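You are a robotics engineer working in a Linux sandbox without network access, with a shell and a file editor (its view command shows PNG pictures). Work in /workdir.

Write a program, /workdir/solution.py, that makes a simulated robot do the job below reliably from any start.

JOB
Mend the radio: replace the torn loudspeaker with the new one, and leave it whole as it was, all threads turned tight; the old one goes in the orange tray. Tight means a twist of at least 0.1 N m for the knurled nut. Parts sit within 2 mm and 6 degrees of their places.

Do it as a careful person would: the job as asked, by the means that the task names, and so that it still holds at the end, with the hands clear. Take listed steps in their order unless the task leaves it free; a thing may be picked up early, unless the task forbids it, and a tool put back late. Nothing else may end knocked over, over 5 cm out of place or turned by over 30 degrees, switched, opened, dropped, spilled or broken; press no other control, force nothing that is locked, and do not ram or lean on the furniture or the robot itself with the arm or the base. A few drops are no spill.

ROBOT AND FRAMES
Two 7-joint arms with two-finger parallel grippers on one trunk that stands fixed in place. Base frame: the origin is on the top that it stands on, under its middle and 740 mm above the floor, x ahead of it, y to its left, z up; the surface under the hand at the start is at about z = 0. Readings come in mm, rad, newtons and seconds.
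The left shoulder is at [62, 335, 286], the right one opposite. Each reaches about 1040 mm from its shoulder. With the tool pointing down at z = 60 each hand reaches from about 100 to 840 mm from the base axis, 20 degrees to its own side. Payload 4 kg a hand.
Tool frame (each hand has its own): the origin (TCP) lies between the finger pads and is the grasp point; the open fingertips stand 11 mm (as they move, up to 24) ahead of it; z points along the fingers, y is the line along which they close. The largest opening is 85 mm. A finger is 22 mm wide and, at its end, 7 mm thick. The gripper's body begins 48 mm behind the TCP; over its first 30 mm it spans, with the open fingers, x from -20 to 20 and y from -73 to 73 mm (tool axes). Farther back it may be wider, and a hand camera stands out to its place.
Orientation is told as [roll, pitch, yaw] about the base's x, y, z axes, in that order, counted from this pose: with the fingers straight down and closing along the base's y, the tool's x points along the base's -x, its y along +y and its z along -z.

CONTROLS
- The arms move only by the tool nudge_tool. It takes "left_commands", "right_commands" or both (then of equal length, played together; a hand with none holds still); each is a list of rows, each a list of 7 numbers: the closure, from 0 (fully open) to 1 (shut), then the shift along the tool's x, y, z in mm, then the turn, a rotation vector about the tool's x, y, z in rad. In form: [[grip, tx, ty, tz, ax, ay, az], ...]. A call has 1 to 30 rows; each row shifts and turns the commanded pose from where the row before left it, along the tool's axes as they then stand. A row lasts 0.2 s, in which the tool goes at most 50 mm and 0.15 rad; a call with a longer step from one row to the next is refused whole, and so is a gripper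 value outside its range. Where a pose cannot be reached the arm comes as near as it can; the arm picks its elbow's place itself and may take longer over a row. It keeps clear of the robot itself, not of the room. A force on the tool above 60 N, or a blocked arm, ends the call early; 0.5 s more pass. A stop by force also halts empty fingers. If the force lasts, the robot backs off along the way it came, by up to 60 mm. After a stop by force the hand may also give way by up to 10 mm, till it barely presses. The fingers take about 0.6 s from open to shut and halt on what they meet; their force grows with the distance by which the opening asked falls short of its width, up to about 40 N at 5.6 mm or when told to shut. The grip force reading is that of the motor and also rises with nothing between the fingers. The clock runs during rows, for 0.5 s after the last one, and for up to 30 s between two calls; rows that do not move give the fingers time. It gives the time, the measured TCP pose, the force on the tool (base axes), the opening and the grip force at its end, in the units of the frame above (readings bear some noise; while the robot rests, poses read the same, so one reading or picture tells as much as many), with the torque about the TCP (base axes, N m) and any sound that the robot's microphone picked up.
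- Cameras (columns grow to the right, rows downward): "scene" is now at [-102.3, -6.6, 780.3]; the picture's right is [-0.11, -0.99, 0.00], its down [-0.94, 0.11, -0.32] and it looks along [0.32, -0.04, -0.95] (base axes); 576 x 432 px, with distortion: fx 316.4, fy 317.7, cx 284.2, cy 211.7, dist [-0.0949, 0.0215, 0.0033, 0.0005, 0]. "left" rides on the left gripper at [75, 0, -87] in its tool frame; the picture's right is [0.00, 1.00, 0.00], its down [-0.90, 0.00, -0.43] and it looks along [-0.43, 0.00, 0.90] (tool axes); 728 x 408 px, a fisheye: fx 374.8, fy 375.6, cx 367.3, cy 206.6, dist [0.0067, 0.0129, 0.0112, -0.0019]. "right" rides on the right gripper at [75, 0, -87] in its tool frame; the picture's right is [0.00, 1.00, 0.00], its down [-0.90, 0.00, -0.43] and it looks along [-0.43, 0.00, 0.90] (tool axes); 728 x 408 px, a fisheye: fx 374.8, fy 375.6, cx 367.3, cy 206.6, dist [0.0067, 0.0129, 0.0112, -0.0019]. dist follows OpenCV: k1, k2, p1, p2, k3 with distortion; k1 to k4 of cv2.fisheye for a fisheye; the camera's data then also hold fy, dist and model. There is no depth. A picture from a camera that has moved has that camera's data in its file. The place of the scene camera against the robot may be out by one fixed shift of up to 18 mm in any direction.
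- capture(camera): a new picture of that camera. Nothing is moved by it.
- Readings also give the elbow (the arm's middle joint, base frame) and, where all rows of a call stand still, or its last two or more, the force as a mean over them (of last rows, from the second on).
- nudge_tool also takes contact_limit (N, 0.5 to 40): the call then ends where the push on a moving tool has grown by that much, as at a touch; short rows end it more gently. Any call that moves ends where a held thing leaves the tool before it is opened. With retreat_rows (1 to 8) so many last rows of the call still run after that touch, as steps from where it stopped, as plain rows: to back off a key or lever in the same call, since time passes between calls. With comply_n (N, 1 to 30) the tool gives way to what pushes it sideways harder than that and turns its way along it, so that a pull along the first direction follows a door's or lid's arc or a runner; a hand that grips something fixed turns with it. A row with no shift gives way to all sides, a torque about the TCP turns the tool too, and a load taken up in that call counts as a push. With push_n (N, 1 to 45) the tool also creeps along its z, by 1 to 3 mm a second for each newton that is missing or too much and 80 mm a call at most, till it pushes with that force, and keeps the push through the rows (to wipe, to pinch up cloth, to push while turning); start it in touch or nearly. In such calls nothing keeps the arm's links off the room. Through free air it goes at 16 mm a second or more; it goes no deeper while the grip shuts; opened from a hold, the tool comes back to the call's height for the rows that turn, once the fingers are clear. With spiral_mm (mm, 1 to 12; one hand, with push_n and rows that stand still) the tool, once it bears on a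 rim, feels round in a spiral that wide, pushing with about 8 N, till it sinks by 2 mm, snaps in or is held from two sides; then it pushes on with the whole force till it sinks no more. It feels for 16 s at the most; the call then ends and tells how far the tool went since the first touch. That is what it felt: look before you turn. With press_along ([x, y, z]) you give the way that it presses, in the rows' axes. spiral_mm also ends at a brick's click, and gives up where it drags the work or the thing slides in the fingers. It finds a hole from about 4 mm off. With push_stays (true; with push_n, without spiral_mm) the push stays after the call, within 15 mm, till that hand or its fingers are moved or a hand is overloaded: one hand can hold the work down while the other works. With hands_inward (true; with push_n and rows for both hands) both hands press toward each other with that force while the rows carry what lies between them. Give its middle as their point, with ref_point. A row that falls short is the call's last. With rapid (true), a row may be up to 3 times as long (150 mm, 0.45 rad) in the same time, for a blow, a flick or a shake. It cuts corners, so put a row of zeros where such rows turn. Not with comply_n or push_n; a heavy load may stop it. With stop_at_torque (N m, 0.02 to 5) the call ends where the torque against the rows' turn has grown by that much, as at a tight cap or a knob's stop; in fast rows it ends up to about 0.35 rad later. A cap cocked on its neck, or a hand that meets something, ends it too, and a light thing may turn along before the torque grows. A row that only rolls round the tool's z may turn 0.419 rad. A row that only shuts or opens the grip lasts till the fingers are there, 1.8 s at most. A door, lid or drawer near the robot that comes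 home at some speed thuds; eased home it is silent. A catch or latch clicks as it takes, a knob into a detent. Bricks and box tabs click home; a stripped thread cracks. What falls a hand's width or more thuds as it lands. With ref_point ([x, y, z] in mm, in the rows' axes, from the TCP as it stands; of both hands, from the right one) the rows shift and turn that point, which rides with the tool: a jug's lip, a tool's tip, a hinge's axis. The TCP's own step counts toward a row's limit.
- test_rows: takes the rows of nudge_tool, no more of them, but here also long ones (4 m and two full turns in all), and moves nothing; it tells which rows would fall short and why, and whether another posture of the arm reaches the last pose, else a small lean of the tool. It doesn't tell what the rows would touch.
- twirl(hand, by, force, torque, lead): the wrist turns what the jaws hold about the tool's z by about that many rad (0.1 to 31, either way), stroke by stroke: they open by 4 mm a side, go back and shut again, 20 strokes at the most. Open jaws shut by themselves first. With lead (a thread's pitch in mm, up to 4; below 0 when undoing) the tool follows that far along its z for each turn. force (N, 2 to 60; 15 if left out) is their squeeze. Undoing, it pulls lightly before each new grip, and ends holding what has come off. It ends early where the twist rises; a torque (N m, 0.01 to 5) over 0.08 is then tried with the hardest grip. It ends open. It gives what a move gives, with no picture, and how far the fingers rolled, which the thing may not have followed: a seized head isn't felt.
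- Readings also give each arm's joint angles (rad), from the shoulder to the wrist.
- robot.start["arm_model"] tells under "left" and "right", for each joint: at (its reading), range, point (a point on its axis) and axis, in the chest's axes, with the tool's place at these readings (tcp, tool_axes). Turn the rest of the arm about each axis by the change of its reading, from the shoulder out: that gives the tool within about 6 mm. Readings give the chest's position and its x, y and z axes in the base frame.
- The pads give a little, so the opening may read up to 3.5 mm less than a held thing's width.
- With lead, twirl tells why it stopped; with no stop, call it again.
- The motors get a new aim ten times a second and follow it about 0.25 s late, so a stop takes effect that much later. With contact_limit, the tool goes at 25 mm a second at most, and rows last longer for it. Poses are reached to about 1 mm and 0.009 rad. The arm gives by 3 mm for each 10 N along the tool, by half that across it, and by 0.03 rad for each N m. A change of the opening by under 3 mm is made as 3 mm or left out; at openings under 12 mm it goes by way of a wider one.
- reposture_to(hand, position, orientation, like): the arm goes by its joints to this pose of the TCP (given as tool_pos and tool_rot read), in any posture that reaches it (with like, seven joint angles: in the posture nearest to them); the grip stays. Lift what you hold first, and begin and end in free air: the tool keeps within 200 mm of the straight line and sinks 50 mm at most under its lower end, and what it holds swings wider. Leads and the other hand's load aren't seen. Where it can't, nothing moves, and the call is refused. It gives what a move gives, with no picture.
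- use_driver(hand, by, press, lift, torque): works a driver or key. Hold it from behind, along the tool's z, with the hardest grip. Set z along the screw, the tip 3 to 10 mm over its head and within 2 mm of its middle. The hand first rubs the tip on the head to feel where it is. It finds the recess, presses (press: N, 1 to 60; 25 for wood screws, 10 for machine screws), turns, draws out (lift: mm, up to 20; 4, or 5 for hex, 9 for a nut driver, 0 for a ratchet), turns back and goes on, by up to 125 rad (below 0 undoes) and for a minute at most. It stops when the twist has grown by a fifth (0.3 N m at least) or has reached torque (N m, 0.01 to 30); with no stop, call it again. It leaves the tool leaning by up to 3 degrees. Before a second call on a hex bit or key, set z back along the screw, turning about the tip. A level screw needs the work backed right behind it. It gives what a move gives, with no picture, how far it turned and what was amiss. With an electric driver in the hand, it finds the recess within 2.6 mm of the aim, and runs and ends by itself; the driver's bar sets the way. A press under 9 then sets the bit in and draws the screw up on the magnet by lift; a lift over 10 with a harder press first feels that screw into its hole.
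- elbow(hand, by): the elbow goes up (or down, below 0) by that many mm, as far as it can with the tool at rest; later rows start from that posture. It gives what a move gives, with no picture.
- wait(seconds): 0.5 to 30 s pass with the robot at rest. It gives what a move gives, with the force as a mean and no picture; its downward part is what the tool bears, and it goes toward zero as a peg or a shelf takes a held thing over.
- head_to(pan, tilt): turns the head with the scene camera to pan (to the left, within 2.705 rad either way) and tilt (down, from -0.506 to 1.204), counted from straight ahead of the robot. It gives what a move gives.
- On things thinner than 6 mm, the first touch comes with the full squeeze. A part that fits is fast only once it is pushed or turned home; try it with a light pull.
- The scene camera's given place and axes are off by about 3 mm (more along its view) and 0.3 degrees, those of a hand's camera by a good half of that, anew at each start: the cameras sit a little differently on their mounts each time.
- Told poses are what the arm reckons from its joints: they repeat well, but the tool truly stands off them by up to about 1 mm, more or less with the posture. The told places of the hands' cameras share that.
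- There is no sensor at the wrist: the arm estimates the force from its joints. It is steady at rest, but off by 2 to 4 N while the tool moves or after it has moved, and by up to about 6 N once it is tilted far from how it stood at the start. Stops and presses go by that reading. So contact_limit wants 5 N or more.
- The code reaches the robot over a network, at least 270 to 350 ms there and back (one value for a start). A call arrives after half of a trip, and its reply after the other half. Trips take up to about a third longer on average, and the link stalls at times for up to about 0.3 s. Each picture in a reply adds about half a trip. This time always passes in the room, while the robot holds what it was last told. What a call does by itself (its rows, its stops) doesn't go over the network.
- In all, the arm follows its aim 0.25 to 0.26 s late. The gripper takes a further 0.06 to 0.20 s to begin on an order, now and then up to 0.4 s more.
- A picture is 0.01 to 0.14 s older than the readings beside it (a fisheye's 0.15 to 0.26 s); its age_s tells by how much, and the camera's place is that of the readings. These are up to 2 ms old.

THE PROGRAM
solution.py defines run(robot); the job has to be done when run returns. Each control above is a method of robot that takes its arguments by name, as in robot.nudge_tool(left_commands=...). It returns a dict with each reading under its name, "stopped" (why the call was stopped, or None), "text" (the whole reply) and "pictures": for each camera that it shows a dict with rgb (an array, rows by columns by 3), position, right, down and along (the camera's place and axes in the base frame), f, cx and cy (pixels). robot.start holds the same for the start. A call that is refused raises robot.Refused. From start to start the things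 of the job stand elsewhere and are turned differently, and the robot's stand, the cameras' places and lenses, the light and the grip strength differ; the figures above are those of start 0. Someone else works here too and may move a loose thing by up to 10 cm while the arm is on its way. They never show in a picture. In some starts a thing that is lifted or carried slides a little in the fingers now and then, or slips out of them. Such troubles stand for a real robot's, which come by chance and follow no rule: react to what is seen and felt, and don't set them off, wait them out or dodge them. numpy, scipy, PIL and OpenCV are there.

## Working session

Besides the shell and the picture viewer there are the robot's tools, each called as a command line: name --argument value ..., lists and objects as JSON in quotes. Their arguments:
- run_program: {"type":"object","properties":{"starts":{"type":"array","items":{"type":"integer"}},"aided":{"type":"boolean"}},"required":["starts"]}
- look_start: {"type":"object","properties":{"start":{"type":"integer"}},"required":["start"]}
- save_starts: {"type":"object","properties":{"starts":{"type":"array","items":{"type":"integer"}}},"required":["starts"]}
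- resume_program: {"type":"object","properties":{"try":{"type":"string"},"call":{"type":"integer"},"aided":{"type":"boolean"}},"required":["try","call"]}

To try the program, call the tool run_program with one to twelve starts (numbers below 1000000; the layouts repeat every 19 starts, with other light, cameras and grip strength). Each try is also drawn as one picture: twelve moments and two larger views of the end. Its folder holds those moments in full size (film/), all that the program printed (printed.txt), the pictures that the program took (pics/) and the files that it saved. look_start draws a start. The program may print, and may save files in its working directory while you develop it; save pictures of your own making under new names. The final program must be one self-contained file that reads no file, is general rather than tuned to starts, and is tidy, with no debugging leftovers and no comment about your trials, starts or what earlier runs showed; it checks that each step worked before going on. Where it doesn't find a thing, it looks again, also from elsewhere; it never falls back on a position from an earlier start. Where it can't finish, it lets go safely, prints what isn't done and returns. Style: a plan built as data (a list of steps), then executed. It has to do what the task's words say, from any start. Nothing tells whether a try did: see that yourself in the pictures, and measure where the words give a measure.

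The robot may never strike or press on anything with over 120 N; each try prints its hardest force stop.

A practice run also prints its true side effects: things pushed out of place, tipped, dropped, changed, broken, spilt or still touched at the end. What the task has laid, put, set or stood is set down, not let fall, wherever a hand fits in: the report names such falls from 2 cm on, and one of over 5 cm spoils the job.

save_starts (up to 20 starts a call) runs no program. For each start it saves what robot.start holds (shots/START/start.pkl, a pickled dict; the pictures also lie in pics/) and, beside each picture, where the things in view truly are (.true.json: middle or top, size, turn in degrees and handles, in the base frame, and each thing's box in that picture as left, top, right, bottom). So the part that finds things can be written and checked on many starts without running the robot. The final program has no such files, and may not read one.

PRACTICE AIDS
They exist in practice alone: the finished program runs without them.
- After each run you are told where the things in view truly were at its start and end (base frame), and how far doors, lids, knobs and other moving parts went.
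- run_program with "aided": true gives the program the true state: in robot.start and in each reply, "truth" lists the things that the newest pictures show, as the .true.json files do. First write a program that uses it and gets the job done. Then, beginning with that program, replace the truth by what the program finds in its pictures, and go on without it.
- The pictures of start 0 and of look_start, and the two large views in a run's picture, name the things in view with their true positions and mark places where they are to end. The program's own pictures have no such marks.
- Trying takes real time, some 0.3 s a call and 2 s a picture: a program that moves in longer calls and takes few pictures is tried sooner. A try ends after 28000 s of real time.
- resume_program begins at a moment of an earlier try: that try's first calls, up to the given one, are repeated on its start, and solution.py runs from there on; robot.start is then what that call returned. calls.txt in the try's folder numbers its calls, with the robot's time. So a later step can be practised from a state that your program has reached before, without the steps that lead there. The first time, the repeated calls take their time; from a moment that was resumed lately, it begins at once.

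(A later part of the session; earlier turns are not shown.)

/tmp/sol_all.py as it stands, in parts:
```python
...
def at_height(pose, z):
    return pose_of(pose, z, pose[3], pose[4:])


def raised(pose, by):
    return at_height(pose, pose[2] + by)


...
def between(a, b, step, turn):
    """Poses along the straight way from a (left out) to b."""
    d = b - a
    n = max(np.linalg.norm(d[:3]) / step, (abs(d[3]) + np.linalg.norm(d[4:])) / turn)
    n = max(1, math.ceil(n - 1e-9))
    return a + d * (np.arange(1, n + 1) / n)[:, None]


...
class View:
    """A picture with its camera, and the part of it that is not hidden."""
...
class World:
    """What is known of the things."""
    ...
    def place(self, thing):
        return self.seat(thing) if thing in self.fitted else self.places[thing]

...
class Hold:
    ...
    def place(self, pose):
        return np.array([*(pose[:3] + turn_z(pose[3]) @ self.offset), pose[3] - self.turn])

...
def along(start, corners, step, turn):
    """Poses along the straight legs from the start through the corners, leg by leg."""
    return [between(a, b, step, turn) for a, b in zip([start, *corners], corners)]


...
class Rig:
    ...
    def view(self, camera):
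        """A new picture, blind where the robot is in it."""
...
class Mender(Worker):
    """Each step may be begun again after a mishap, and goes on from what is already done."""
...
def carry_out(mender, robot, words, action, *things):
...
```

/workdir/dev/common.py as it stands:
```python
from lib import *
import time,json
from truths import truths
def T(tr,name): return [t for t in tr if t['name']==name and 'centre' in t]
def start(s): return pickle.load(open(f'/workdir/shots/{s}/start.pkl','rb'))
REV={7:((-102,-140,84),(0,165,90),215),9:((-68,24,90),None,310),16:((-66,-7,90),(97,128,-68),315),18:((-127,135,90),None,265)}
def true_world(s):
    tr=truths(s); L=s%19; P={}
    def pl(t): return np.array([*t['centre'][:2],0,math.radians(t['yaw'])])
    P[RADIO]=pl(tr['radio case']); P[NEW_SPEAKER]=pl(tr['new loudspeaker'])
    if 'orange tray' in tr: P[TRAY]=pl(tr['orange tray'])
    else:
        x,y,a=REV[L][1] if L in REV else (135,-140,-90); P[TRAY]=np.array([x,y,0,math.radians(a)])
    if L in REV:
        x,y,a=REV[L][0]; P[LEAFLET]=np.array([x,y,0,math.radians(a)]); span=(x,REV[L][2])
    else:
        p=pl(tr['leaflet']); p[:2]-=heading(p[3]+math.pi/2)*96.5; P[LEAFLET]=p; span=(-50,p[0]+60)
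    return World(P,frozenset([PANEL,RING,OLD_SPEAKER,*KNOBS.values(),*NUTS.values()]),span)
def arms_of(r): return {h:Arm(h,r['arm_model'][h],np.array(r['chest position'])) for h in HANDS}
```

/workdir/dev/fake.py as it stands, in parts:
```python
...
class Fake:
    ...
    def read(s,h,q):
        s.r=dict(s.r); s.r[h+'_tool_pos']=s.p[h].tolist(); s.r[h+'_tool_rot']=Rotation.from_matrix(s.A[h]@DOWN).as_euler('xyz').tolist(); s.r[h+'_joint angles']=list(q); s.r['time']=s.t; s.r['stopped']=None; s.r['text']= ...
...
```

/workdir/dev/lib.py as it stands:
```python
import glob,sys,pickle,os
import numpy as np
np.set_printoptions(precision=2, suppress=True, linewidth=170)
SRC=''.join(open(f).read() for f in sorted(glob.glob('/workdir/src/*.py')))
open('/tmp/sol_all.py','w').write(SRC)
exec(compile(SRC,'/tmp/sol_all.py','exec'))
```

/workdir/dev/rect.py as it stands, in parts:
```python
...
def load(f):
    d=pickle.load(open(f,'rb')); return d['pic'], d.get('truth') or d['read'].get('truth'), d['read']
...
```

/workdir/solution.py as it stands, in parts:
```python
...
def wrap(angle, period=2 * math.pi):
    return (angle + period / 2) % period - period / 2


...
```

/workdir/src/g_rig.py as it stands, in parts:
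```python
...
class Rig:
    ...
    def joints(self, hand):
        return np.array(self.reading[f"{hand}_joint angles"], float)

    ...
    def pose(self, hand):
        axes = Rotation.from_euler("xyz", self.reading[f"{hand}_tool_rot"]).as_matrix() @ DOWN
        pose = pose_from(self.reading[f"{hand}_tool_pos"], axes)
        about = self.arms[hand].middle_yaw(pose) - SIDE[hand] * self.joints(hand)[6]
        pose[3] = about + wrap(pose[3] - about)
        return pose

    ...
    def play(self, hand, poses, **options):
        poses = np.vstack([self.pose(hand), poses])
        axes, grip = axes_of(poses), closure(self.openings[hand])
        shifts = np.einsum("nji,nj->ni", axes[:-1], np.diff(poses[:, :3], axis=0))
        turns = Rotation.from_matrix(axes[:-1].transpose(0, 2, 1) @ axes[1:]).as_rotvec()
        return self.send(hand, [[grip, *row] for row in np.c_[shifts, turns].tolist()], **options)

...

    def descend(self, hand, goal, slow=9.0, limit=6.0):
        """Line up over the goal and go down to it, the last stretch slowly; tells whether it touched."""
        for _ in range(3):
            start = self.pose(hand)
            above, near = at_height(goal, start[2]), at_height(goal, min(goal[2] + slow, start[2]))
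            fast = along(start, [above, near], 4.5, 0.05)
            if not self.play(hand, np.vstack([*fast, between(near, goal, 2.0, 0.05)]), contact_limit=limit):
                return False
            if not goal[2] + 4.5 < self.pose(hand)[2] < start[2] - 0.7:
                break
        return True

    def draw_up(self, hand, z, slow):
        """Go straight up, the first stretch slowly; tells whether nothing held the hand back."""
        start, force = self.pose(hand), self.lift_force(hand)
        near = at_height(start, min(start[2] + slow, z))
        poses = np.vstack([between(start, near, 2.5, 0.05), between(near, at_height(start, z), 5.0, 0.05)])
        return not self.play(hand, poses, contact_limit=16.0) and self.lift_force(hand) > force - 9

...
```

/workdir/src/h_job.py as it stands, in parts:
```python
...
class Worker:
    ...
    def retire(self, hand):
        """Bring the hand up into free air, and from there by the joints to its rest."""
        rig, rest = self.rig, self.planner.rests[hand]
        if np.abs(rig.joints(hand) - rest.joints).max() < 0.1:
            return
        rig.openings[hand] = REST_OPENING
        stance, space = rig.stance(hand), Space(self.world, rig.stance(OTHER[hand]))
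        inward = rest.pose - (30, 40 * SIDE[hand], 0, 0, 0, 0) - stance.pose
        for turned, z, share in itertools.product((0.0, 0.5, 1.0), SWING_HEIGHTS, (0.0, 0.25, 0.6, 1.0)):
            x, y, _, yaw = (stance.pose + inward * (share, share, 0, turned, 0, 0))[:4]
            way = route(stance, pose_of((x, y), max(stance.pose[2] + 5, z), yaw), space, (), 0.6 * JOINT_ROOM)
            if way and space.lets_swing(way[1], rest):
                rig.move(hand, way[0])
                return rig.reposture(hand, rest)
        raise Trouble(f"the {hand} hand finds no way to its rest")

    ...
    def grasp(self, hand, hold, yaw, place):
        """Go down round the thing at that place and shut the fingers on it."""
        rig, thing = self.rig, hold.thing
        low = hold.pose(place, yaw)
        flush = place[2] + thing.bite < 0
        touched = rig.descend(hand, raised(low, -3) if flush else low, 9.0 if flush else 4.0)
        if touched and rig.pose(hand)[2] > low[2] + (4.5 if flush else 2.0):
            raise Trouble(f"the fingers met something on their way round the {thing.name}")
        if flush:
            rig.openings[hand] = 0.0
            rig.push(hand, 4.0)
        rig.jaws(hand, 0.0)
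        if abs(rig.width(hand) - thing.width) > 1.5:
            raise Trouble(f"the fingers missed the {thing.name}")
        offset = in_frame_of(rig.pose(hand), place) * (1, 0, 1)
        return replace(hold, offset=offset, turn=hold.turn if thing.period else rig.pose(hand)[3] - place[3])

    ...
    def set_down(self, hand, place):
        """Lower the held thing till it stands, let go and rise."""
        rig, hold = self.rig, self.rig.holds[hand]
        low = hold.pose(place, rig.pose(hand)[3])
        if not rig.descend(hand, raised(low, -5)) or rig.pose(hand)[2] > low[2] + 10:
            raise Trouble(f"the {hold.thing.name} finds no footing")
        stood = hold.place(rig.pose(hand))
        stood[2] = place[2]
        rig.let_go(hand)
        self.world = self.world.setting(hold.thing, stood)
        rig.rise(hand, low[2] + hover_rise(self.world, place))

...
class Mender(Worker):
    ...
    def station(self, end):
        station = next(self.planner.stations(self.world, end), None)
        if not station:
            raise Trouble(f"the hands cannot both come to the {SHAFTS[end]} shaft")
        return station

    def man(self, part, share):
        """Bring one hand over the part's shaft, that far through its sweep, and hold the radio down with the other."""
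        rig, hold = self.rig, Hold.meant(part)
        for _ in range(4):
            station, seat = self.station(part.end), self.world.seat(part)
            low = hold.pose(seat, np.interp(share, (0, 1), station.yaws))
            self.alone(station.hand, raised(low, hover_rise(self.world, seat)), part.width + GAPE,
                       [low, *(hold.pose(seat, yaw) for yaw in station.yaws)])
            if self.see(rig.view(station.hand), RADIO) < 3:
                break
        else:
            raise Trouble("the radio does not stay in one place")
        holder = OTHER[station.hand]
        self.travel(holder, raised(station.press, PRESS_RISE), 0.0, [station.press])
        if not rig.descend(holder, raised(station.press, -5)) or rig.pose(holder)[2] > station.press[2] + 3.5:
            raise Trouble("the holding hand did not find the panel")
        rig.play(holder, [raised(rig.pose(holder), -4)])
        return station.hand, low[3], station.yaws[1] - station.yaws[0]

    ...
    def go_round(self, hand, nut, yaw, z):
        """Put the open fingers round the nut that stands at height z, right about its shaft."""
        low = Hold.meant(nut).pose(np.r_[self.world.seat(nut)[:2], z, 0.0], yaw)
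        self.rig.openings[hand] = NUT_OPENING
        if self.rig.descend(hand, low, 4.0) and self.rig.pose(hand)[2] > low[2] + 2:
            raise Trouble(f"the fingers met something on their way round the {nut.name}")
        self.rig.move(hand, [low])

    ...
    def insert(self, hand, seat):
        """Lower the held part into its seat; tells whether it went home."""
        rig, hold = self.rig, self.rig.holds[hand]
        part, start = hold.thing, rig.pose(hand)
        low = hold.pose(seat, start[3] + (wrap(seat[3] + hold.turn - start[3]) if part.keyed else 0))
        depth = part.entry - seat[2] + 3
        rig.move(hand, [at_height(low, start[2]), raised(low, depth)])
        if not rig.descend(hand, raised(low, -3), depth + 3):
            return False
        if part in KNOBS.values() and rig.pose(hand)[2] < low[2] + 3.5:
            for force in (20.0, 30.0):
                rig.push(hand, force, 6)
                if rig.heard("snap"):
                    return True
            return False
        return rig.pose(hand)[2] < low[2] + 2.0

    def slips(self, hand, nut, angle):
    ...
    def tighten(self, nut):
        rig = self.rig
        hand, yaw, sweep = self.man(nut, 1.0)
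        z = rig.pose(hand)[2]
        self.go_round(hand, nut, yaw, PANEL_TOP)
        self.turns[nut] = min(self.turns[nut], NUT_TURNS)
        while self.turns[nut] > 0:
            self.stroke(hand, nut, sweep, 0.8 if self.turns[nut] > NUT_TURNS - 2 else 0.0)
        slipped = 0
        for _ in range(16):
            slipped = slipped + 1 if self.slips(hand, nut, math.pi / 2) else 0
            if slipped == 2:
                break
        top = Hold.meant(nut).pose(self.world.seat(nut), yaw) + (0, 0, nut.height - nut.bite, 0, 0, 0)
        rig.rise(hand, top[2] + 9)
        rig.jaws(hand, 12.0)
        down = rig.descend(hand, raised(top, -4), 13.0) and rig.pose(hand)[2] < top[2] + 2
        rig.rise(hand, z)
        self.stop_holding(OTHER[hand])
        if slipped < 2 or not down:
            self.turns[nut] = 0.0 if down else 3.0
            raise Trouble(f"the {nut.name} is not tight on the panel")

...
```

```bash
cd /workdir; df -h . | tail -1; cat > dev/wrap.py <<'E'


# ================================================================ dev wrapper
import pickle, time, os, traceback
RESUME = None
STOP = None
THINGS = {t.name: t for t in [*KNOBS.values(), *NUTS.values(), PANEL, RING, OLD_SPEAKER, NEW_SPEAKER, RADIO, TRAY, LEAFLET]}
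LOG = open("log.txt", "a", buffering=1)
def f1(v): return "[" + " ".join("%.1f" % x if i < 3 else "%.2f" % x for i, x in enumerate(v)) + "]"
class Spy:
    def __init__(s, robot):
        s.r, s.n, s.Refused, s.start, s.truth, s.pic = robot, 0, robot.Refused, robot.start, [], -1
    def __getattr__(s, name):
        f = getattr(s.r, name)
        def call(**kw):
            s.n += 1
            r = f(**kw)
            if name == "capture":
                s.pic = s.n; s.truth = [t for t in r.get("truth", []) if "centre" in t]
                p = dict(r["pictures"][kw["camera"]]); p["rgb"] = cv2.imencode(".png", p["rgb"])[1]
                pickle.dump({"pic": p, "truth": s.truth}, open("v%03d.pkl" % s.n, "wb"))
                print(f"{s.n} capture {kw['camera']} " + " | ".join(f"{t['name'].split()[-1]} {t['centre'][0]:.0f},{t['centre'][1]:.0f} z{t['foot_top_z'][0]:.0f} y{t['yaw']:.0f}" + (f" TILT{t['tilt']:.0f}" if t['tilt'] > 1.5 else "") for t in s.truth if t["name"] != "leaflet"), file=LOG)
                return r
            h = kw.get("hand") or ("right" if "right_commands" in kw else "left")
            rows = kw.get(h + "_commands", [])
            ex = [l[:150] for l in r["text"].split("\n") if l and not l.startswith(("left_", "right_", "time", "chest", "head", "pictures", "left joints", "right joints"))]
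            opt = {k: v for k, v in kw.items() if k in ("contact_limit", "push_n", "spiral_mm", "stop_at_torque", "comply_n")}
            print(f"{s.n} t{r['time']:.0f} {name[:5]} {h[0]} {len(rows)}r {opt or ''} {f1(r[h+'_tool_pos']+r[h+'_tool_rot'])} F{f1(r[h+'_wrist_force'])} Mz{r[h+'_moment'][2]:.2f} w{r[h+'_grip_width']} q{np.round(r[h+'_joint angles'],1)} {ex or ''}", file=LOG)
            return r
        return call
SPY = None
_best = View.best_match
def best_match(view, thing, outline, place, reach, twist):
    r = _best(view, thing, outline, place, reach, twist)
    print(f"    see {thing.name} r{reach:.0f} guess {f1(place)} -> {f1(r.place)} ({math.degrees(r.place[3]):.1f}) score {r.score:.2f} seen {r.seen:.2f}", file=LOG)
    pickle.dump((SPY.pic, thing.name, outline, place, reach, twist, view.origin, cv2.imencode(".png", view.clear)[1], r.place, r.score, r.seen), open("matches.pkl", "ab"))
    return r
View.best_match = best_match
def freeze(m):
    return dict(places={t.name: p for t, p in m.world.places.items()}, fitted=[t.name for t in m.world.fitted], span=m.world.span, home=m.home,
                turns={t.name: v for t, v in m.turns.items()}, shifts=m.rig.shifts, openings=m.rig.openings, arm_model=MODEL, chest=CHEST)
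def run(robot):
    global SPY, MODEL, CHEST
    SPY = spy = Spy(robot); first = 0
    if RESUME:
        first = RESUME[1]; st = pickle.load(open(f"/workdir/runs/{RESUME[0]}/state{first:02d}.pkl", "rb"))
        spy.start = {**st["reading"], **robot.start, "arm_model": st["arm_model"], "chest position": st["chest"]}; spy.n = st["n"]
    MODEL, CHEST = spy.start["arm_model"], spy.start["chest position"]
    m = Mender(spy)
    if RESUME:
        m.world = World({THINGS[n]: p for n, p in st["places"].items()}, frozenset(THINGS[n] for n in st["fitted"]), st["span"])
        m.home, m.turns, m.rig.shifts, m.rig.openings = st["home"], {THINGS[n]: v for n, v in st["turns"].items()}, st["shifts"], st["openings"]
    for number, step in enumerate(PLAN):
        if number < first: continue
        if STOP is not None and number >= STOP: return
        reading = {k: v for k, v in m.rig.reading.items() if k not in ("pictures",)}
        pickle.dump({**freeze(m), "n": spy.n, "reading": reading}, open(f"state{number:02d}.pkl", "wb"))
        print(f"== {number} {step[0]} (after call {spy.n}, t {m.rig.reading['time']:.0f})", file=LOG)
        try:
            ok = carry_out(m, spy, *step)
        except Exception:
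            print(traceback.format_exc()[-900:]); return
        if step[1] is Mender.calibrate: print("    shifts", {k: f1(v) for k, v in m.rig.shifts.items()}, f1(m.world.places[RADIO]), file=LOG)
        if not ok:
            print("FAILED at", number, step[0], "call", spy.n); return
    print("all done, t", m.rig.reading["time"], "calls", spy.n)
import builtins
def print(*a, **k):
    builtins.print(*a, **k)
    if "file" not in k: builtins.print("!!", *a, file=LOG)
E
cat > dev/mk.sh <<'E'
#!/bin/bash
# usage: mk.sh [RESUME python expr] [STOP]
cd /workdir; cat src/*.py dev/wrap.py | sed "s|^RESUME = None|RESUME = ${1:-None}|; s|^STOP = None|STOP = ${2:-None}|" > solution.py; python3 -m py_compile solution.py
E
chmod +x dev/mk.sh; dev/mk.sh None 8; head -5 runs/023_start15/calls.txt
```

```text
/dev/vda        252G  1.9G   80G   3% /
1 1.1 s nudge_tool
2 2.6 s nudge_tool
3 8.9 s nudge_tool
4 11.8 s reposture_to
5 13.1 s nudge_tool
```

run_program --starts '[0,1,7,15]' --aided true

```text
start 0: the program ran to its end; ended at 189 s after 74 calls; force stops 0; side effects: none; picture: runs/024_start0/film.png
truly, at the start (base frame, mm): radio case middle [195.0, -25.0, 29.0], turned -87.0 degrees; new loudspeaker middle [163.0, 142.0, 12.0], turned -171.0 degrees; speaker grille middle [195.0, -25.0, 34.0], turned -87.0 degrees; radio front panel middle [195.0, -25.0, 29.0], turned -87.0 degrees; knurled nut middle [191.0, 45.0, 40.0], turned -87.0 degrees; radio knob middle [191.0, 45.0, 56.0], turned -87.0 degrees; knurled nut middle [198.0, -95.0, 40.0], turned -87.0 degrees; radio knob middle [198.0, -95.0, 56.0], turned -87.0 degrees; orange tray top [80.0, -190.0, 4.0], turned -90.0 degrees; leaflet middle [351.0, 28.0, 133.0], turned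 -87.0 degrees; orange tray middle [80.0, -190.0, 13.0], turned -90.0 degrees
truly, at the end (base frame, mm): radio case middle [195.0, -26.0, 29.0], turned -87.0 degrees; new loudspeaker middle [163.0, 142.0, 12.0], turned -171.0 degrees; speaker grille middle [195.0, -26.0, 34.0], turned -87.0 degrees; radio front panel middle [195.0, -26.0, 29.0], turned -87.0 degrees; knurled nut middle [191.0, 44.0, 40.0], turned -87.0 degrees; radio knob middle [117.0, -76.0, 8.0], turned -105.0 degrees; knurled nut middle [198.0, -96.0, 40.0], turned -87.0 degrees; radio knob middle [119.0, 76.0, 8.0], turned -75.0 degrees; orange tray top [80.0, -190.0, 4.0], turned -90.0 degrees; leaflet middle [351.0, 28.0, 133.0], turned -87.0 degrees; orange tray middle [80.0, -190.0, 13.0], turned -90.0 degrees

start 1: the program ran to its end; ended at 214 s after 85 calls; force stops 0; side effects: none; picture: runs/024_start1/film.png
truly, at the start (base frame, mm): radio case middle [103.0, 25.0, 29.0], turned -85.0 degrees; new loudspeaker middle [106.0, 203.0, 12.0], turned -56.0 degrees; speaker grille middle [103.0, 25.0, 34.0], turned -85.0 degrees; radio front panel middle [103.0, 25.0, 29.0], turned -85.0 degrees; knurled nut middle [97.0, 95.0, 40.0], turned -85.0 degrees; radio knob middle [97.0, 95.0, 56.0], turned -85.0 degrees; knurled nut middle [109.0, -45.0, 40.0], turned -85.0 degrees; radio knob middle [109.0, -45.0, 56.0], turned -85.0 degrees; orange tray top [148.0, -211.0, 4.0], turned 174.0 degrees; leaflet middle [363.0, 12.0, 133.0], turned -80.0 degrees; orange tray middle [148.0, -211.0, 13.0], turned 174.0 degrees
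truly, at the end (base frame, mm): radio case middle [197.0, -2.0, 29.0], turned -90.0 degrees; new loudspeaker middle [106.0, 203.0, 12.0], turned -56.0 degrees; speaker grille middle [198.0, -3.0, 34.0], turned -91.0 degrees; radio front panel middle [197.0, -2.0, 29.0], turned -90.0 degrees; knurled nut middle [198.0, 68.0, 40.0], turned -90.0 degrees; radio knob middle [251.0, -135.0, 8.0], turned -135.0 degrees; knurled nut middle [197.0, -72.0, 40.0], turned -90.0 degrees; radio knob middle [189.0, 150.0, 8.0], turned -135.0 degrees; orange tray top [148.0, -211.0, 4.0], turned 174.0 degrees; leaflet middle [363.0, 12.0, 133.0], turned -80.0 degrees; orange tray middle [148.0, -211.0, 13.0], turned 174.0 degrees

start 7: the program ran to its end; ended at 201 s after 81 calls; force stops 0; side effects: none; picture: runs/024_start7/film.png
truly, at the start (base frame, mm): radio case middle [107.0, -19.0, 29.0], turned 81.0 degrees; new loudspeaker middle [-2.0, -156.0, 12.0], turned 120.0 degrees; speaker grille middle [107.0, -19.0, 34.0], turned 81.0 degrees; radio front panel middle [107.0, -19.0, 29.0], turned 81.0 degrees; knurled nut middle [96.0, -88.0, 40.0], turned 81.0 degrees; radio knob middle [96.0, -88.0, 56.0], turned 81.0 degrees; knurled nut middle [119.0, 50.0, 40.0], turned 81.0 degrees; radio knob middle [119.0, 50.0, 56.0], turned 81.0 degrees; orange tray top [0.0, 166.0, 4.0], turned 81.0 degrees
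truly, at the end (base frame, mm): radio case middle [174.0, 2.0, 29.0], turned 91.0 degrees; new loudspeaker middle [-2.0, -156.0, 12.0], turned 120.0 degrees; speaker grille middle [174.0, 2.0, 34.0], turned 91.0 degrees; radio front panel middle [174.0, 2.0, 29.0], turned 91.0 degrees; knurled nut middle [175.0, -68.0, 40.0], turned 91.0 degrees; radio knob middle [-103.0, 120.0, 8.0], turned 15.0 degrees; knurled nut middle [173.0, 72.0, 40.0], turned 91.0 degrees; radio knob middle [168.0, -150.0, 8.0], turned 136.0 degrees; orange tray top [0.0, 166.0, 4.0], turned 81.0 degrees; leaflet middle [-197.0, -120.0, 133.0], turned 84.0 degrees; orange tray middle [0.0, 166.0, 13.0], turned 81.0 degrees

start 15: the program ran to its end; ended at 217 s after 91 calls; force stops 0; side effects: none; picture: runs/024_start15/film.png
truly, at the start (base frame, mm): radio case middle [43.0, 162.0, 29.0], turned -84.0 degrees; new loudspeaker middle [195.0, 171.0, 12.0], turned 59.0 degrees; speaker grille middle [43.0, 162.0, 34.0], turned -84.0 degrees; radio front panel middle [43.0, 162.0, 29.0], turned -84.0 degrees; knurled nut middle [35.0, 232.0, 40.0], turned -84.0 degrees; radio knob middle [35.0, 232.0, 56.0], turned -84.0 degrees; knurled nut middle [51.0, 93.0, 40.0], turned -84.0 degrees; radio knob middle [51.0, 93.0, 56.0], turned -84.0 degrees; orange tray top [183.0, 58.0, 4.0], turned -6.0 degrees; leaflet middle [406.0, -8.0, 133.0], turned -89.0 degrees; orange tray middle [183.0, 58.0, 13.0], turned -6.0 degrees
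truly, at the end (base frame, mm): radio case middle [262.0, -99.0, 29.0], turned -90.0 degrees; new loudspeaker middle [195.0, 171.0, 12.0], turned 59.0 degrees; speaker grille middle [262.0, -99.0, 34.0], turned -90.0 degrees; radio front panel middle [262.0, -99.0, 29.0], turned -90.0 degrees; knurled nut middle [261.0, -29.0, 40.0], turned -90.0 degrees; radio knob middle [283.0, 45.0, 8.0], turned -104.0 degrees; knurled nut middle [262.0, -169.0, 40.0], turned -90.0 degrees; radio knob middle [328.0, -300.0, 8.0], turned -75.0 degrees; orange tray top [183.0, 58.0, 4.0], turned -6.0 degrees; leaflet middle [406.0, -8.0, 133.0], turned -89.0 degrees; orange tray middle [183.0, 58.0, 13.0], turned -6.0 degrees
```

```bash
cd /workdir; cut -c1-230 runs/024_start1/log.txt | head -130
```

```text
== 0 move the arms out of the way (after call 0, t 0)
1 t1 nudge l 2r  [429.5 162.4 380.6 0.00 -0.00 0.00] F[1.1 -0.3 -0.9] Mz0.23 w85.0 q[ 0.1  0.3 -0.5  1.4  0.1  1.6  2.6] 
2 t3 nudge r 3r  [491.4 -233.5 380.6 0.00 -0.00 -0.00] F[-0.7 -0.9 -0.7] Mz-0.10 w85.0 q[-0.4  0.5 -1.2  1.2  0.5  1.7  2.5] 
3 t4 nudge r 3r  [394.7 -261.6 385.4 -0.00 0.00 -0.00] F[0.0 -1.1 0.0] Mz0.02 w29.6 q[-0.8  0.3 -1.3  1.5  0.3  1.6  2.7] 
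4 t12 repos r 0r  [359.7 -319.9 419.7 0.00 -0.00 -2.62] F[0.2 0.7 0.2] Mz0.12 w29.6 q[-0.  -0.  -0.   1.5  0.   1.6  0.5] 
5 t13 nudge l 1r  [404.8 191.2 385.1 0.00 0.00 -0.00] F[1.0 -1.3 0.5] Mz0.18 w29.6 q[-0.   0.2 -0.5  1.4  0.1  1.6  2.7] 
6 t21 repos l 0r  [360.2 320.5 420.2 0.00 -0.00 2.62] F[1.8 -1.2 -0.2] Mz0.16 w29.6 q[-0.1 -0.  -0.2  1.5 -0.   1.6  0.5] 
== 1 find the radio, the tray and the new loudspeaker (after call 6, t 21)
7 t22 nudge l 1r  [360.1 320.2 425.2 0.00 -0.00 2.62] F[1.7 -0.3 -0.5] Mz0.16 w29.6 q[-0.1 -0.  -0.2  1.5 -0.   1.7  0.5] 
8 t23 repos l 0r  [360.0 320.1 419.5 0.00 -0.01 2.62] F[1.1 -0.9 0.5] Mz-0.09 w29.6 q[-0.1 -0.  -0.2  1.5 -0.   1.6  0.5] 
9 t25 head_ l 0r  [360.1 320.1 419.7 0.00 -0.01 2.62] F[1.2 -0.7 0.4] Mz-0.08 w29.6 q[-0.1 -0.  -0.2  1.5 -0.   1.6  0.5] 
10 capture scene case 103,25 z0 y-85 | loudspeaker 106,203 z0 y-56 | grille 103,25 z28 y-85 | panel 103,25 z22 y-85 | nut 97,95 z36 y-85 | knob 97,95 z48 y-85 | nut 109,-45 z36 y-85 | knob 109,-45 z48 y-85
    see leaflet r220 guess [330.0 0.0 0.0 -1.57] -> [279.1 3.3 0.0 -1.40] (-80.1) score 0.58 seen 1.00
    see leaflet r220 guess [-150.0 0.0 0.0 1.57] -> [66.2 166.6 0.0 2.07] (118.5) score 0.04 seen 0.92
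    see orange tray r340 guess [130.0 0.0 0.0 0.00] -> [155.9 -212.1 0.0 -0.09] (-5.3) score 0.90 seen 1.00
    see radio r340 guess [130.0 0.0 0.0 0.00] -> [110.2 26.6 0.0 -1.48] (-84.7) score 0.71 seen 0.83
    see new loudspeaker r340 guess [130.0 0.0 0.0 0.00] -> [113.2 208.5 0.0 0.00] (0.0) score 0.71 seen 1.00
11 t29 nudge l 1r  [360.0 320.2 425.1 -0.01 0.00 2.62] F[0.1 -0.9 -0.2] Mz0.16 w29.6 q[-0.1 -0.  -0.2  1.5 -0.   1.7  0.5] 
12 t30 repos l 0r  [360.1 320.0 419.9 -0.00 0.00 2.62] F[-0.1 -0.5 0.0] Mz0.31 w29.6 q[-0.1 -0.  -0.2  1.5 -0.   1.6  0.5] 
13 t35 nudge r 12r  [171.4 26.6 166.5 -0.00 -0.00 -3.14] F[-1.4 -1.7 0.1] Mz0.01 w69.8 q[ 0.9  0.4 -0.5  1.9  0.2  0.9 -1.5] 
14 capture right case 103,25 z0 y-85 | loudspeaker 106,203 z0 y-56 | grille 103,25 z28 y-85 | panel 103,25 z22 y-85 | nut 97,95 z36 y-85 | knob 97,95 z48 y-85 | nut 109,-45 z36 y-85 | knob 109,-45 z48 y-85 | tray 148,-211 z0 y174
    see radio r9 guess [110.2 26.6 0.0 -1.48] -> [103.7 24.9 0.0 -1.48] (-85.0) score 0.73 seen 0.57
== 2 set the radio where both hands can work on it (after call 14, t 35)
15 t38 nudge l 1r  [360.1 320.3 424.7 0.00 -0.00 2.62] F[0.5 0.5 -0.5] Mz0.16 w29.6 q[-0.1 -0.  -0.2  1.5 -0.   1.7  0.5] 
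16 t40 repos l 0r  [359.9 320.2 419.6 0.00 -0.01 2.62] F[0.4 0.9 -0.4] Mz0.35 w29.6 q[-0.1 -0.  -0.2  1.5 -0.   1.6  0.5] 
17 t44 nudge r 14r  [99.7 71.2 67.1 0.00 -0.30 -1.49] F[0.1 -1.7 1.1] Mz0.05 w69.8 q[ 1.   0.9 -0.8  1.7  0.6  1.2 -0.4] 
18 capture right case 103,25 z0 y-85 | loudspeaker 106,203 z0 y-56 | grille 103,25 z28 y-85 | panel 103,25 z22 y-85 | nut 97,95 z36 y-85 | knob 97,95 z48 y-85 | nut 109,-45 z36 y-85 | knob 109,-45 z48 y-85 | tray 148,-211 z0 y174
    see radio r9 guess [103.7 24.9 0.0 -1.48] -> [104.6 29.0 0.0 -1.49] (-85.1) score 0.40 seen 0.78
19 t47 nudge r 11r {'contact_limit': 6.0} [100.7 74.0 27.3 0.00 -0.30 -1.49] F[-1.8 -1.0 2.6] Mz0.28 w69.8 q[ 1.1  1.  -0.7  1.7  0.7  1.1 -0.4] 
20 t49 nudge r 1r  [100.7 74.4 27.7 0.00 -0.30 -1.49] F[-1.7 -1.4 4.2] Mz0.21 w58.1 q[ 1.1  1.  -0.7  1.7  0.7  1.1 -0.4] 
21 t50 nudge r 3r {'contact_limit': 16.0} [100.7 74.4 29.6 0.00 -0.30 -1.49] F[-1.3 -1.0 -2.5] Mz0.05 w58.1 q[ 1.1  1.  -0.7  1.7  0.7  1.1 -0.4] 
22 t53 nudge r 5r  [198.0 45.6 33.3 0.00 -0.30 -1.57] F[-0.6 -1.3 -3.3] Mz0.07 w58.1 q[ 0.9  0.9 -0.7  1.7  0.7  1.1 -0.3] 
23 t55 nudge r 7r {'contact_limit': 6.0} [197.5 45.2 28.1 -0.01 -0.30 -1.56] F[-0.6 0.4 -1.4] Mz0.05 w58.1 q[ 0.8  1.  -0.7  1.7  0.7  1.1 -0.3] ["stopped in row 6 (right hand): the force on the tool changed by as much as was aske
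24 t57 nudge r 5r {'contact_limit': 6.0} [198.2 46.0 27.9 0.00 -0.30 -1.57] F[-0.7 0.3 -1.1] Mz0.14 w58.1 q[ 0.9  1.  -0.7  1.7  0.7  1.1 -0.3] ["stopped in row 5 (right hand): the force on the tool changed by as much as was asked
25 t58 nudge r 1r  [198.2 46.0 28.1 0.00 -0.29 -1.57] F[-0.8 0.3 1.6] Mz0.10 w70.6 q[ 0.9  0.9 -0.7  1.7  0.7  1.1 -0.3] 
26 t60 nudge r 1r  [198.2 45.5 67.6 0.00 -0.29 -1.57] F[-0.2 -0.5 0.6] Mz0.04 w70.6 q[ 0.8  0.9 -0.8  1.7  0.6  1.2 -0.3] 
27 capture right case 197,-3 z0 y-90 | loudspeaker 106,203 z0 y-56 | grille 197,-3 z28 y-91 | panel 197,-3 z22 y-90 | nut 198,67 z36 y-90 | knob 198,67 z48 y-90 | nut 197,-73 z36 y-90 | knob 197,-73 z48 y-90 | tray 148,-211 z0 y17
    see radio r9 guess [198.1 0.5 0.0 -1.57] -> [199.2 0.6 0.0 -1.58] (-90.5) score 0.56 seen 0.73
== 3 true up the left hand's camera (after call 27, t 60)
28 t64 nudge r 5r  [197.5 45.4 240.4 0.01 0.00 -1.57] F[-0.2 -0.4 -0.5] Mz0.07 w30.4 q[ 0.5  0.5 -1.   1.7  0.4  1.2 -0.1] 
29 t67 repos r 0r  [360.0 -320.6 420.4 -0.00 -0.00 -2.62] F[0.1 0.2 -0.6] Mz0.09 w30.4 q[-0.1 -0.  -0.1  1.5 -0.   1.6  0.5] 
30 t71 nudge l 12r  [198.7 0.6 107.8 -0.00 0.00 3.14] F[1.3 -0.4 -0.4] Mz0.06 w69.4 q[ 0.9  0.5 -0.4  2.1  0.3  0.7 -1.5] 
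31 capture left case 197,-3 z0 y-90 | loudspeaker 106,203 z0 y-56 | grille 197,-3 z28 y-91 | panel 197,-3 z22 y-90 | nut 198,67 z36 y-90 | knob 198,67 z48 y-90 | nut 197,-73 z36 y-90 | knob 197,-73 z48 y-90 | tray 148,-211 z0 y174
    see radio r9 guess [199.2 0.6 0.0 -1.58] -> [197.8 -3.7 0.0 -1.58] (-90.4) score 0.75 seen 0.97
32 t75 nudge l 12r  [200.1 0.1 108.3 0.00 0.00 1.57] F[0.2 -0.2 0.4] Mz0.28 w69.4 q[ 0.6  0.6 -0.8  2.1  0.6  0.8 -0.2] 
33 capture left case 197,-3 z0 y-90 | loudspeaker 106,203 z0 y-56 | grille 197,-3 z28 y-91 | panel 197,-3 z22 y-90 | nut 198,67 z36 y-90 | knob 198,67 z48 y-90 | nut 197,-73 z36 y-90 | knob 197,-73 z48 y-90 | tray 148,-211 z0 y174
    see radio r9 guess [197.8 -3.7 0.0 -1.58] -> [196.6 -3.7 0.0 -1.58] (-90.4) score 0.65 seen 0.89
34 t79 nudge l 12r  [198.3 1.0 108.5 0.00 0.00 -0.01] F[1.1 -0.2 -1.5] Mz0.23 w69.4 q[ 0.4  0.8 -1.2  2.1  0.9  1.   1. ] 
35 capture left case 197,-3 z0 y-90 | loudspeaker 106,203 z0 y-56 | grille 197,-3 z28 y-91 | panel 197,-3 z22 y-90 | nut 198,67 z36 y-90 | knob 198,67 z48 y-90 | nut 197,-73 z36 y-90 | knob 197,-73 z48 y-90 | tray 148,-211 z0 y174
    see radio r9 guess [196.6 -3.7 0.0 -1.58] -> [196.1 -2.7 0.0 -1.58] (-90.4) score 0.60 seen 0.96
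    shifts {'left': '[-0.4 -0.4 -0.7]', 'right': '[0.0 0.0 0.0]', 'scene': '[-6.5 -1.8 0.0]'} [197.0 -3.2 0.0 -1.58]
== 4 true up the right hand's camera (after call 35, t 79)
36 t82 nudge l 6r  [197.9 0.7 319.0 -0.00 0.00 -0.00] F[1.8 -0.4 -1.7] Mz0.05 w29.6 q[ 0.2  0.6 -1.6  1.7  0.6  1.5  1.3] 
37 t87 repos l 0r  [359.6 320.3 420.2 0.00 -0.00 2.62] F[1.1 -0.3 -0.1] Mz0.15 w29.6 q[-0.1 -0.  -0.1  1.5 -0.   1.6  0.5] 
38 t91 nudge r 12r  [197.8 -2.1 107.9 -0.00 -0.00 2.62] F[-0.8 -0.9 0.2] Mz0.09 w70.6 q[ 1.1  0.4 -0.1  2.1  0.1  0.6 -1.8] 
39 capture right case 197,-3 z0 y-90 | loudspeaker 106,203 z0 y-56 | grille 197,-3 z28 y-91 | panel 197,-3 z22 y-90 | nut 198,67 z36 y-90 | knob 198,67 z48 y-90 | nut 197,-73 z36 y-90 | knob 197,-73 z48 y-90 | tray 148,-211 z0 y17
    see radio r9 guess [197.0 -3.2 0.0 -1.58] -> [196.7 -3.8 0.0 -1.58] (-90.4) score 0.73 seen 0.74
40 t93 nudge l 1r  [359.8 320.0 425.0 0.00 0.01 2.62] F[1.0 0.0 -0.5] Mz0.25 w29.6 q[-0.1 -0.  -0.1  1.5 -0.   1.7  0.5] 
41 t94 repos l 0r  [360.2 319.9 420.3 0.00 -0.00 2.62] F[1.3 -0.1 -0.6] Mz0.22 w29.6 q[-0.1 -0.  -0.1  1.5 -0.   1.6  0.5] 
42 t97 nudge r 12r  [197.0 -3.7 108.2 0.01 0.00 -2.09] F[-1.1 1.2 0.6] Mz0.12 w70.6 q[ 0.8  0.5 -0.5  2.1  0.4  0.7 -0.5] 
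43 capture right case 197,-3 z0 y-90 | loudspeaker 106,203 z0 y-56 | grille 197,-3 z28 y-91 | panel 197,-3 z22 y-90 | nut 198,67 z36 y-90 | knob 198,67 z48 y-90 | nut 197,-73 z36 y-90 | knob 197,-73 z48 y-90 | tray 148,-211 z0 y17
    see radio r9 guess [196.7 -3.8 0.0 -1.58] -> [199.3 -2.1 0.0 -1.58] (-90.4) score 0.51 seen 0.97
44 t99 nudge l 1r  [360.1 320.2 425.1 0.00 0.00 2.62] F[1.0 0.1 -0.2] Mz0.13 w29.6 q[-0.1 -0.  -0.1  1.5 -0.   1.7  0.5] 
45 t100 repos l 0r  [359.8 320.1 419.9 0.00 -0.00 2.62] F[1.1 0.2 0.2] Mz0.09 w29.6 q[-0.1 -0.  -0.1  1.5 -0.   1.6  0.5] 
46 t104 nudge r 12r  [197.5 -3.6 107.8 0.00 0.00 -0.52] F[-1.2 -0.1 0.3] Mz0.17 w70.6 q[ 0.5  0.6 -1.   2.1  0.7  0.8  0.7] 
47 capture right case 197,-3 z0 y-90 | loudspeaker 106,203 z0 y-56 | grille 197,-3 z28 y-91 | panel 197,-3 z22 y-90 | nut 198,67 z36 y-90 | knob 198,67 z48 y-90 | nut 197,-73 z36 y-90 | knob 197,-73 z48 y-90 | tray 148,-211 z0 y17
    see radio r9 guess [199.3 -2.1 0.0 -1.58] -> [197.6 0.0 0.0 -1.58] (-90.4) score 0.61 seen 0.74
    shifts {'left': '[-0.4 -0.4 -0.7]', 'right': '[-0.1 -1.9 -1.1]', 'scene': '[-6.5 -1.8 0.0]'} [197.2 -2.0 0.0 -1.58]
== 5 bring the new loudspeaker within reach (after call 47, t 104)
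== 6 pull off the volume knob (after call 47, t 104)
48 t107 nudge r 4r  [197.3 -2.6 240.3 -0.00 0.00 -0.52] F[0.6 -0.4 -1.7] Mz-0.03 w30.4 q[ 0.3  0.4 -1.2  1.8  0.4  1.2  1. ] 
49 t111 repos r 0r  [360.1 -320.0 420.0 -0.00 0.00 -2.62] F[-0.3 0.4 0.5] Mz-0.02 w30.4 q[-0.2 -0.  -0.2  1.5 -0.   1.6  0.5] 
50 t115 nudge l 17r  [198.1 67.6 96.1 0.00 -0.01 0.25] F[1.3 -0.5 1.2] Mz0.14 w36.7 q[ 0.6  0.4 -0.6  2.3  0.4  0.6  1.3] 
51 capture left case 197,-3 z0 y-90 | loudspeaker 106,203 z0 y-56 | grille 197,-3 z28 y-91 | panel 197,-3 z22 y-90 | nut 198,67 z36 y-90 | knob 198,67 z48 y-90 | nut 197,-73 z36 y-90 | knob 197,-73 z48 y-90 | tray 148,-211 z0 y174
    see radio r9 guess [197.2 -2.0 0.0 -1.58] -> [196.9 -3.1 0.0 -1.58] (-90.4) score 0.72 seen 0.97
52 t120 nudge r 18r  [215.7 -43.3 97.3 0.22 -0.25 1.53] F[0.9 -0.8 -0.1] Mz0.08 w0.0 q[ 0.5  0.4 -0.4  2.3 -0.4  0.5 -2. ] 
53 t124 nudge r 14r {'contact_limit': 6.0} [215.5 -41.7 61.8 0.23 -0.27 1.53] F[0.6 0.4 1.5] Mz0.21 w0.0 q[ 0.4  0.6 -0.4  2.3 -0.4  0.3 -2. ] ["stopped in row 14 (right hand): the force on the tool changed by as much as was asked
54 t126 nudge r 5r {'contact_limit': 6.0} [215.4 -42.6 61.7 0.22 -0.26 1.54] F[0.3 0.4 1.0] Mz0.24 w0.0 q[ 0.4  0.6 -0.4  2.3 -0.4  0.3 -2. ] ["stopped in row 5 (right hand): the force on the tool changed by as much as was asked; 
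55 t127 nudge r 1r  [215.4 -42.7 61.0 0.22 -0.26 1.54] F[-0.4 0.1 8.7] Mz0.25 w0.0 q[ 0.4  0.6 -0.4  2.3 -0.4  0.3 -2. ] 
56 t130 nudge l 8r {'contact_limit': 6.0} [197.4 66.8 74.8 0.00 -0.00 0.26] F[0.6 -0.3 0.8] Mz0.20 w36.3 q[ 0.7  0.5 -0.5  2.3  0.5  0.5  1.3] 
57 t131 nudge l 1r  [197.4 67.1 74.8 0.00 0.00 0.26] F[1.5 -0.3 0.8] Mz0.10 w24.6 q[ 0.7  0.5 -0.5  2.3  0.5  0.5  1.3] 
58 t133 nudge l 7r {'contact_limit': 16.0} [197.7 66.6 96.8 0.00 0.00 0.26] F[2.0 -1.6 0.7] Mz0.02 w24.2 q[ 0.6  0.4 -0.6  2.3  0.4  0.6  1.3] ['heard: pop']
59 t134 nudge r 2r  [215.1 -42.4 99.5 0.22 -0.26 1.54] F[0.1 -0.1 -1.9] Mz-0.02 w0.0 q[ 0.5  0.4 -0.4  2.3 -0.4  0.5 -2. ] 
60 t136 nudge r 4r  [216.1 -42.1 239.9 0.00 -0.00 1.56] F[-1.0 0.3 -1.2] Mz0.02 w30.0 q[ 1.   0.1 -0.1  2.   0.   1.1 -2.7] 
61 t146 repos r 0r  [360.0 -320.0 420.1 -0.00 0.00 -2.62] F[0.3 0.4 0.4] Mz0.00 w30.0 q[ 0.  -0.   0.   1.5 -0.   1.6  0.5] 
62 t149 nudge l 11r  [248.5 -135.9 67.3 -0.00 -0.00 -0.52] F[2.4 -0.5 -0.7] Mz0.15 w24.2 q[ 0.8  0.9 -0.7  1.6  0.7  0.9  1.9] 
63 t153 nudge l 15r {'contact_limit': 6.0} [249.9 -134.5 27.3 0.00 0.00 -0.52] F[1.8 -0.8 0.7] Mz0.07 w24.2 q[ 0.8  0.9 -0.7  1.6  0.7  0.8  1.9] ["stopped in row 15 (left hand): the force on the tool changed by as much as was ask
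64 t155 nudge l 5r {'contact_limit': 6.0} [250.2 -134.9 27.4 -0.00 -0.00 -0.52] F[1.8 -0.9 0.5] Mz-0.09 w24.2 q[ 0.8  0.9 -0.7  1.6  0.7  0.8  1.9] ["stopped in row 5 (left hand): the force on the tool changed by as much as was as
65 t156 nudge l 1r  [250.3 -134.9 27.4 -0.00 -0.00 -0.52] F[2.0 -0.9 -0.2] Mz-0.09 w35.9 q[ 0.8  0.9 -0.7  1.6  0.7  0.8  1.9] 
66 t158 nudge l 1r  [249.5 -134.8 67.1 -0.01 -0.00 -0.52] F[1.7 -0.7 -1.2] Mz0.15 w35.9 q[ 0.8  0.9 -0.7  1.6  0.7  0.9  1.9] 
== 7 pull off the tuning knob (after call 66, t 158)
67 t161 nudge l 7r  [248.4 -135.1 319.5 -0.00 -0.00 -0.52] F[1.5 -1.9 -1.4] Mz0.10 w30.0 q[ 0.7  0.6 -0.9  1.2  0.5  1.5  2.1] 
68 t167 repos l 0r  [359.9 320.4 419.7 0.00 -0.00 2.62] F[1.4 -0.5 -1.3] Mz0.21 w30.0 q[-0.  -0.  -0.1  1.5 -0.   1.6  0.5] 
69 t171 nudge r 17r  [196.1 -73.1 97.1 0.00 0.00 -0.27] F[-2.2 -1.1 0.1] Mz0.18 w35.9 q[ 0.7  0.4 -0.5  2.3  0.3  0.5  1.4] 
70 capture right case 197,-3 z0 y-90 | loudspeaker 106,203 z0 y-56 | grille 197,-3 z28 y-90 | panel 197,-3 z22 y-90 | nut 197,67 z36 y-90 | knob 251,-135 z0 y-135 | nut 197,-73 z36 y-90 | knob 197,-73 z48 y-90 | tray 148,-211 z0 y
    see radio r9 guess [196.9 -3.1 0.0 -1.58] -> [197.4 -2.1 0.0 -1.57] (-90.2) score 0.72 seen 0.90
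71 t176 nudge l 18r  [217.0 36.2 98.2 -0.22 -0.25 -1.54] F[1.8 -0.4 0.6] Mz0.13 w0.0 q[ 0.5  0.4 -0.3  2.3 -0.5  0.5 -2. ] 
72 t180 nudge l 14r {'contact_limit': 6.0} [215.6 36.3 62.2 -0.22 -0.26 -1.55] F[2.1 -0.9 2.1] Mz0.04 w0.0 q[ 0.5  0.6 -0.3  2.3 -0.5  0.3 -1.9] ["stopped in row 14 (left hand): the force on the tool changed by as much as was aske
73 t182 nudge l 5r {'contact_limit': 6.0} [215.9 36.6 62.1 -0.22 -0.26 -1.55] F[1.6 -1.2 2.0] Mz-0.15 w0.0 q[ 0.5  0.5 -0.3  2.3 -0.5  0.3 -1.9] ["stopped in row 5 (left hand): the force on the tool changed by as much as was asked
74 t183 nudge l 1r  [215.9 36.8 61.6 -0.22 -0.26 -1.55] F[1.0 -0.5 10.2] Mz-0.07 w0.0 q[ 0.5  0.5 -0.3  2.3 -0.5  0.3 -1.9] 
75 t186 nudge r 8r {'contact_limit': 6.0} [197.6 -72.3 74.0 0.00 0.00 -0.27] F[-1.1 -1.4 0.1] Mz0.16 w35.9 q[ 0.8  0.4 -0.4  2.3  0.4  0.4  1.4] 
76 t187 nudge r 1r  [197.3 -73.2 74.2 -0.00 0.00 -0.27] F[-1.6 -3.5 0.6] Mz0.17 w24.6 q[ 0.8  0.4 -0.4  2.3  0.4  0.4  1.4] 
77 t189 nudge r 7r {'contact_limit': 16.0} [197.5 -72.3 97.8 0.00 0.00 -0.27] F[-0.7 -0.1 -1.3] Mz-0.09 w24.6 q[ 0.7  0.4 -0.5  2.3  0.3  0.5  1.4] ['heard: pop']
78 t190 nudge l 2r  [215.0 37.3 99.8 -0.22 -0.26 -1.55] F[1.6 -0.3 -0.4] Mz-0.02 w0.0 q[ 0.6  0.4 -0.3  2.3 -0.5  0.5 -1.9] 
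79 t192 nudge l 4r  [216.4 37.4 240.7 -0.00 -0.01 -1.57] F[1.6 -0.6 -1.5] Mz0.08 w30.0 q[ 1.2  0.1  0.2  2.  -0.   1.1 -2.6] 
80 t202 repos l 0r  [359.9 320.0 419.7 0.00 0.00 2.62] F[1.1 -1.0 -0.5] Mz0.16 w30.0 q[ 0.1 -0.   0.   1.5  0.   1.6  0.5] 
81 t206 nudge r 13r  [189.9 150.2 65.8 -0.00 -0.00 -1.04] F[-0.4 0.5 1.6] Mz0.28 w24.2 q[ 1.2  0.7 -0.2  1.6  0.2  0.8  0.6] 
82 t209 nudge r 14r {'contact_limit': 6.0} [190.0 149.4 26.7 -0.00 -0.00 -1.05] F[-1.0 -0.5 0.9] Mz0.11 w24.2 q[ 1.2  0.8 -0.2  1.7  0.2  0.7  0.6] ["stopped in row 14 (right hand): the force on the tool changed by as much as was 
83 t211 nudge r 5r {'contact_limit': 6.0} [189.9 149.6 26.8 0.00 0.01 -1.04] F[-0.9 -0.3 0.7] Mz0.05 w24.2 q[ 1.2  0.8 -0.2  1.7  0.2  0.7  0.6] ["stopped in row 5 (right hand): the force on the tool changed by as much as was aske
84 t213 nudge r 1r  [189.9 149.6 26.7 0.00 0.01 -1.04] F[-0.9 -0.2 0.4] Mz0.04 w35.9 q[ 1.2  0.8 -0.2  1.7  0.2  0.7  0.6] 
85 t214 nudge r 1r  [189.5 149.5 65.8 0.00 0.01 -1.04] F[-0.4 0.1 0.6] Mz0.07 w35.9 q[ 1.2  0.7 -0.2  1.7  0.2  0.8  0.6] 
```

```bash
cd /workdir; python3 - <<'E'
p='src/g_rig.py'; s=open(p).read()
a=s.index('    def descend('); b=s.index('    def draw_up(')
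s=s[:a]+'''    def descend(self, hand, goal, beyond=0.0, slow=4.0):
        """Line up over the goal and go down to it and beyond, the last stretch slowly.

        Gives how far above the goal the hand touched, or None. A touch that comes early is tried again."""
        for _ in range(3):
            start = self.pose(hand)
            above, near = at_height(goal, start[2]), at_height(goal, min(goal[2] + slow, start[2]))
            poses = [*along(start, [above, near], 4.5, 0.05), between(near, raised(goal, -beyond), 2.0, 0.05)]
            if not self.play(hand, np.vstack(poses), contact_limit=6.0):
                return None
            if not goal[2] + 2.0 < self.pose(hand)[2] < start[2] - 0.7:
                break
        return self.pose(hand)[2] - goal[2]

'''+s[b:]
open(p,'w').write(s)
p='src/h_job.py'; s=open(p).read()
def rep(a,b):
    global s
    assert s.count(a)==1,(a,s.count(a)); s=s.replace(a,b)
rep("if np.abs(rig.joints(hand) - rest.joints).max() < 0.1:","if np.abs(rig.pose(hand) - rest.pose).max() < 3 and np.abs(rig.joints(hand) - rest.joints).max() < 0.4:")
rep('''        touched = rig.descend(hand, raised(low, -3) if flush else low, 9.0 if flush else 4.0)
        if touched and rig.pose(hand)[2] > low[2] + (4.5 if flush else 2.0):
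''','''        if (rig.descend(hand, low, 3.0 * flush) or 0) > (4.5 if flush else 2.0):
''')
rep('''        if not rig.descend(hand, raised(low, -5)) or rig.pose(hand)[2] > low[2] + 10:
''','''        touch = rig.descend(hand, low, 6.0)
        if touch is None or touch > 10:
''')
rep('''        if not rig.descend(holder, raised(station.press, -5)) or rig.pose(holder)[2] > station.press[2] + 3.5:
''','''        touch = rig.descend(holder, station.press, 6.0)
        if touch is None or touch > 3.5:
''')
rep("if self.rig.descend(hand, low, 4.0) and self.rig.pose(hand)[2] > low[2] + 2:","if (self.rig.descend(hand, low) or 0) > 2:")
rep('''        if not rig.descend(hand, raised(low, -3), depth + 3):
            return False
        if part in KNOBS.values() and rig.pose(hand)[2] < low[2] + 3.5:
''','''        touch = rig.descend(hand, low, 4.0, depth)
        if touch is None:
            return False
        if part in KNOBS.values() and touch < 3.5:
''')
rep("        return rig.pose(hand)[2] < low[2] + 2.0\n","        return touch < 2.0\n")
rep('''        down = rig.descend(hand, raised(top, -4), 13.0) and rig.pose(hand)[2] < top[2] + 2
''','''        touch = rig.descend(hand, top, 4.0, 9.0)
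        down = touch is not None and touch < 2
''')
open(p,'w').write(s)
E
cd dev; python3 fake.py 0; cd ..; dev/mk.sh
```

```text
0 ok  sim 927 calls 326 pics 32 cpu 15 {'room': 0.14, 'rep': 23.0}
```

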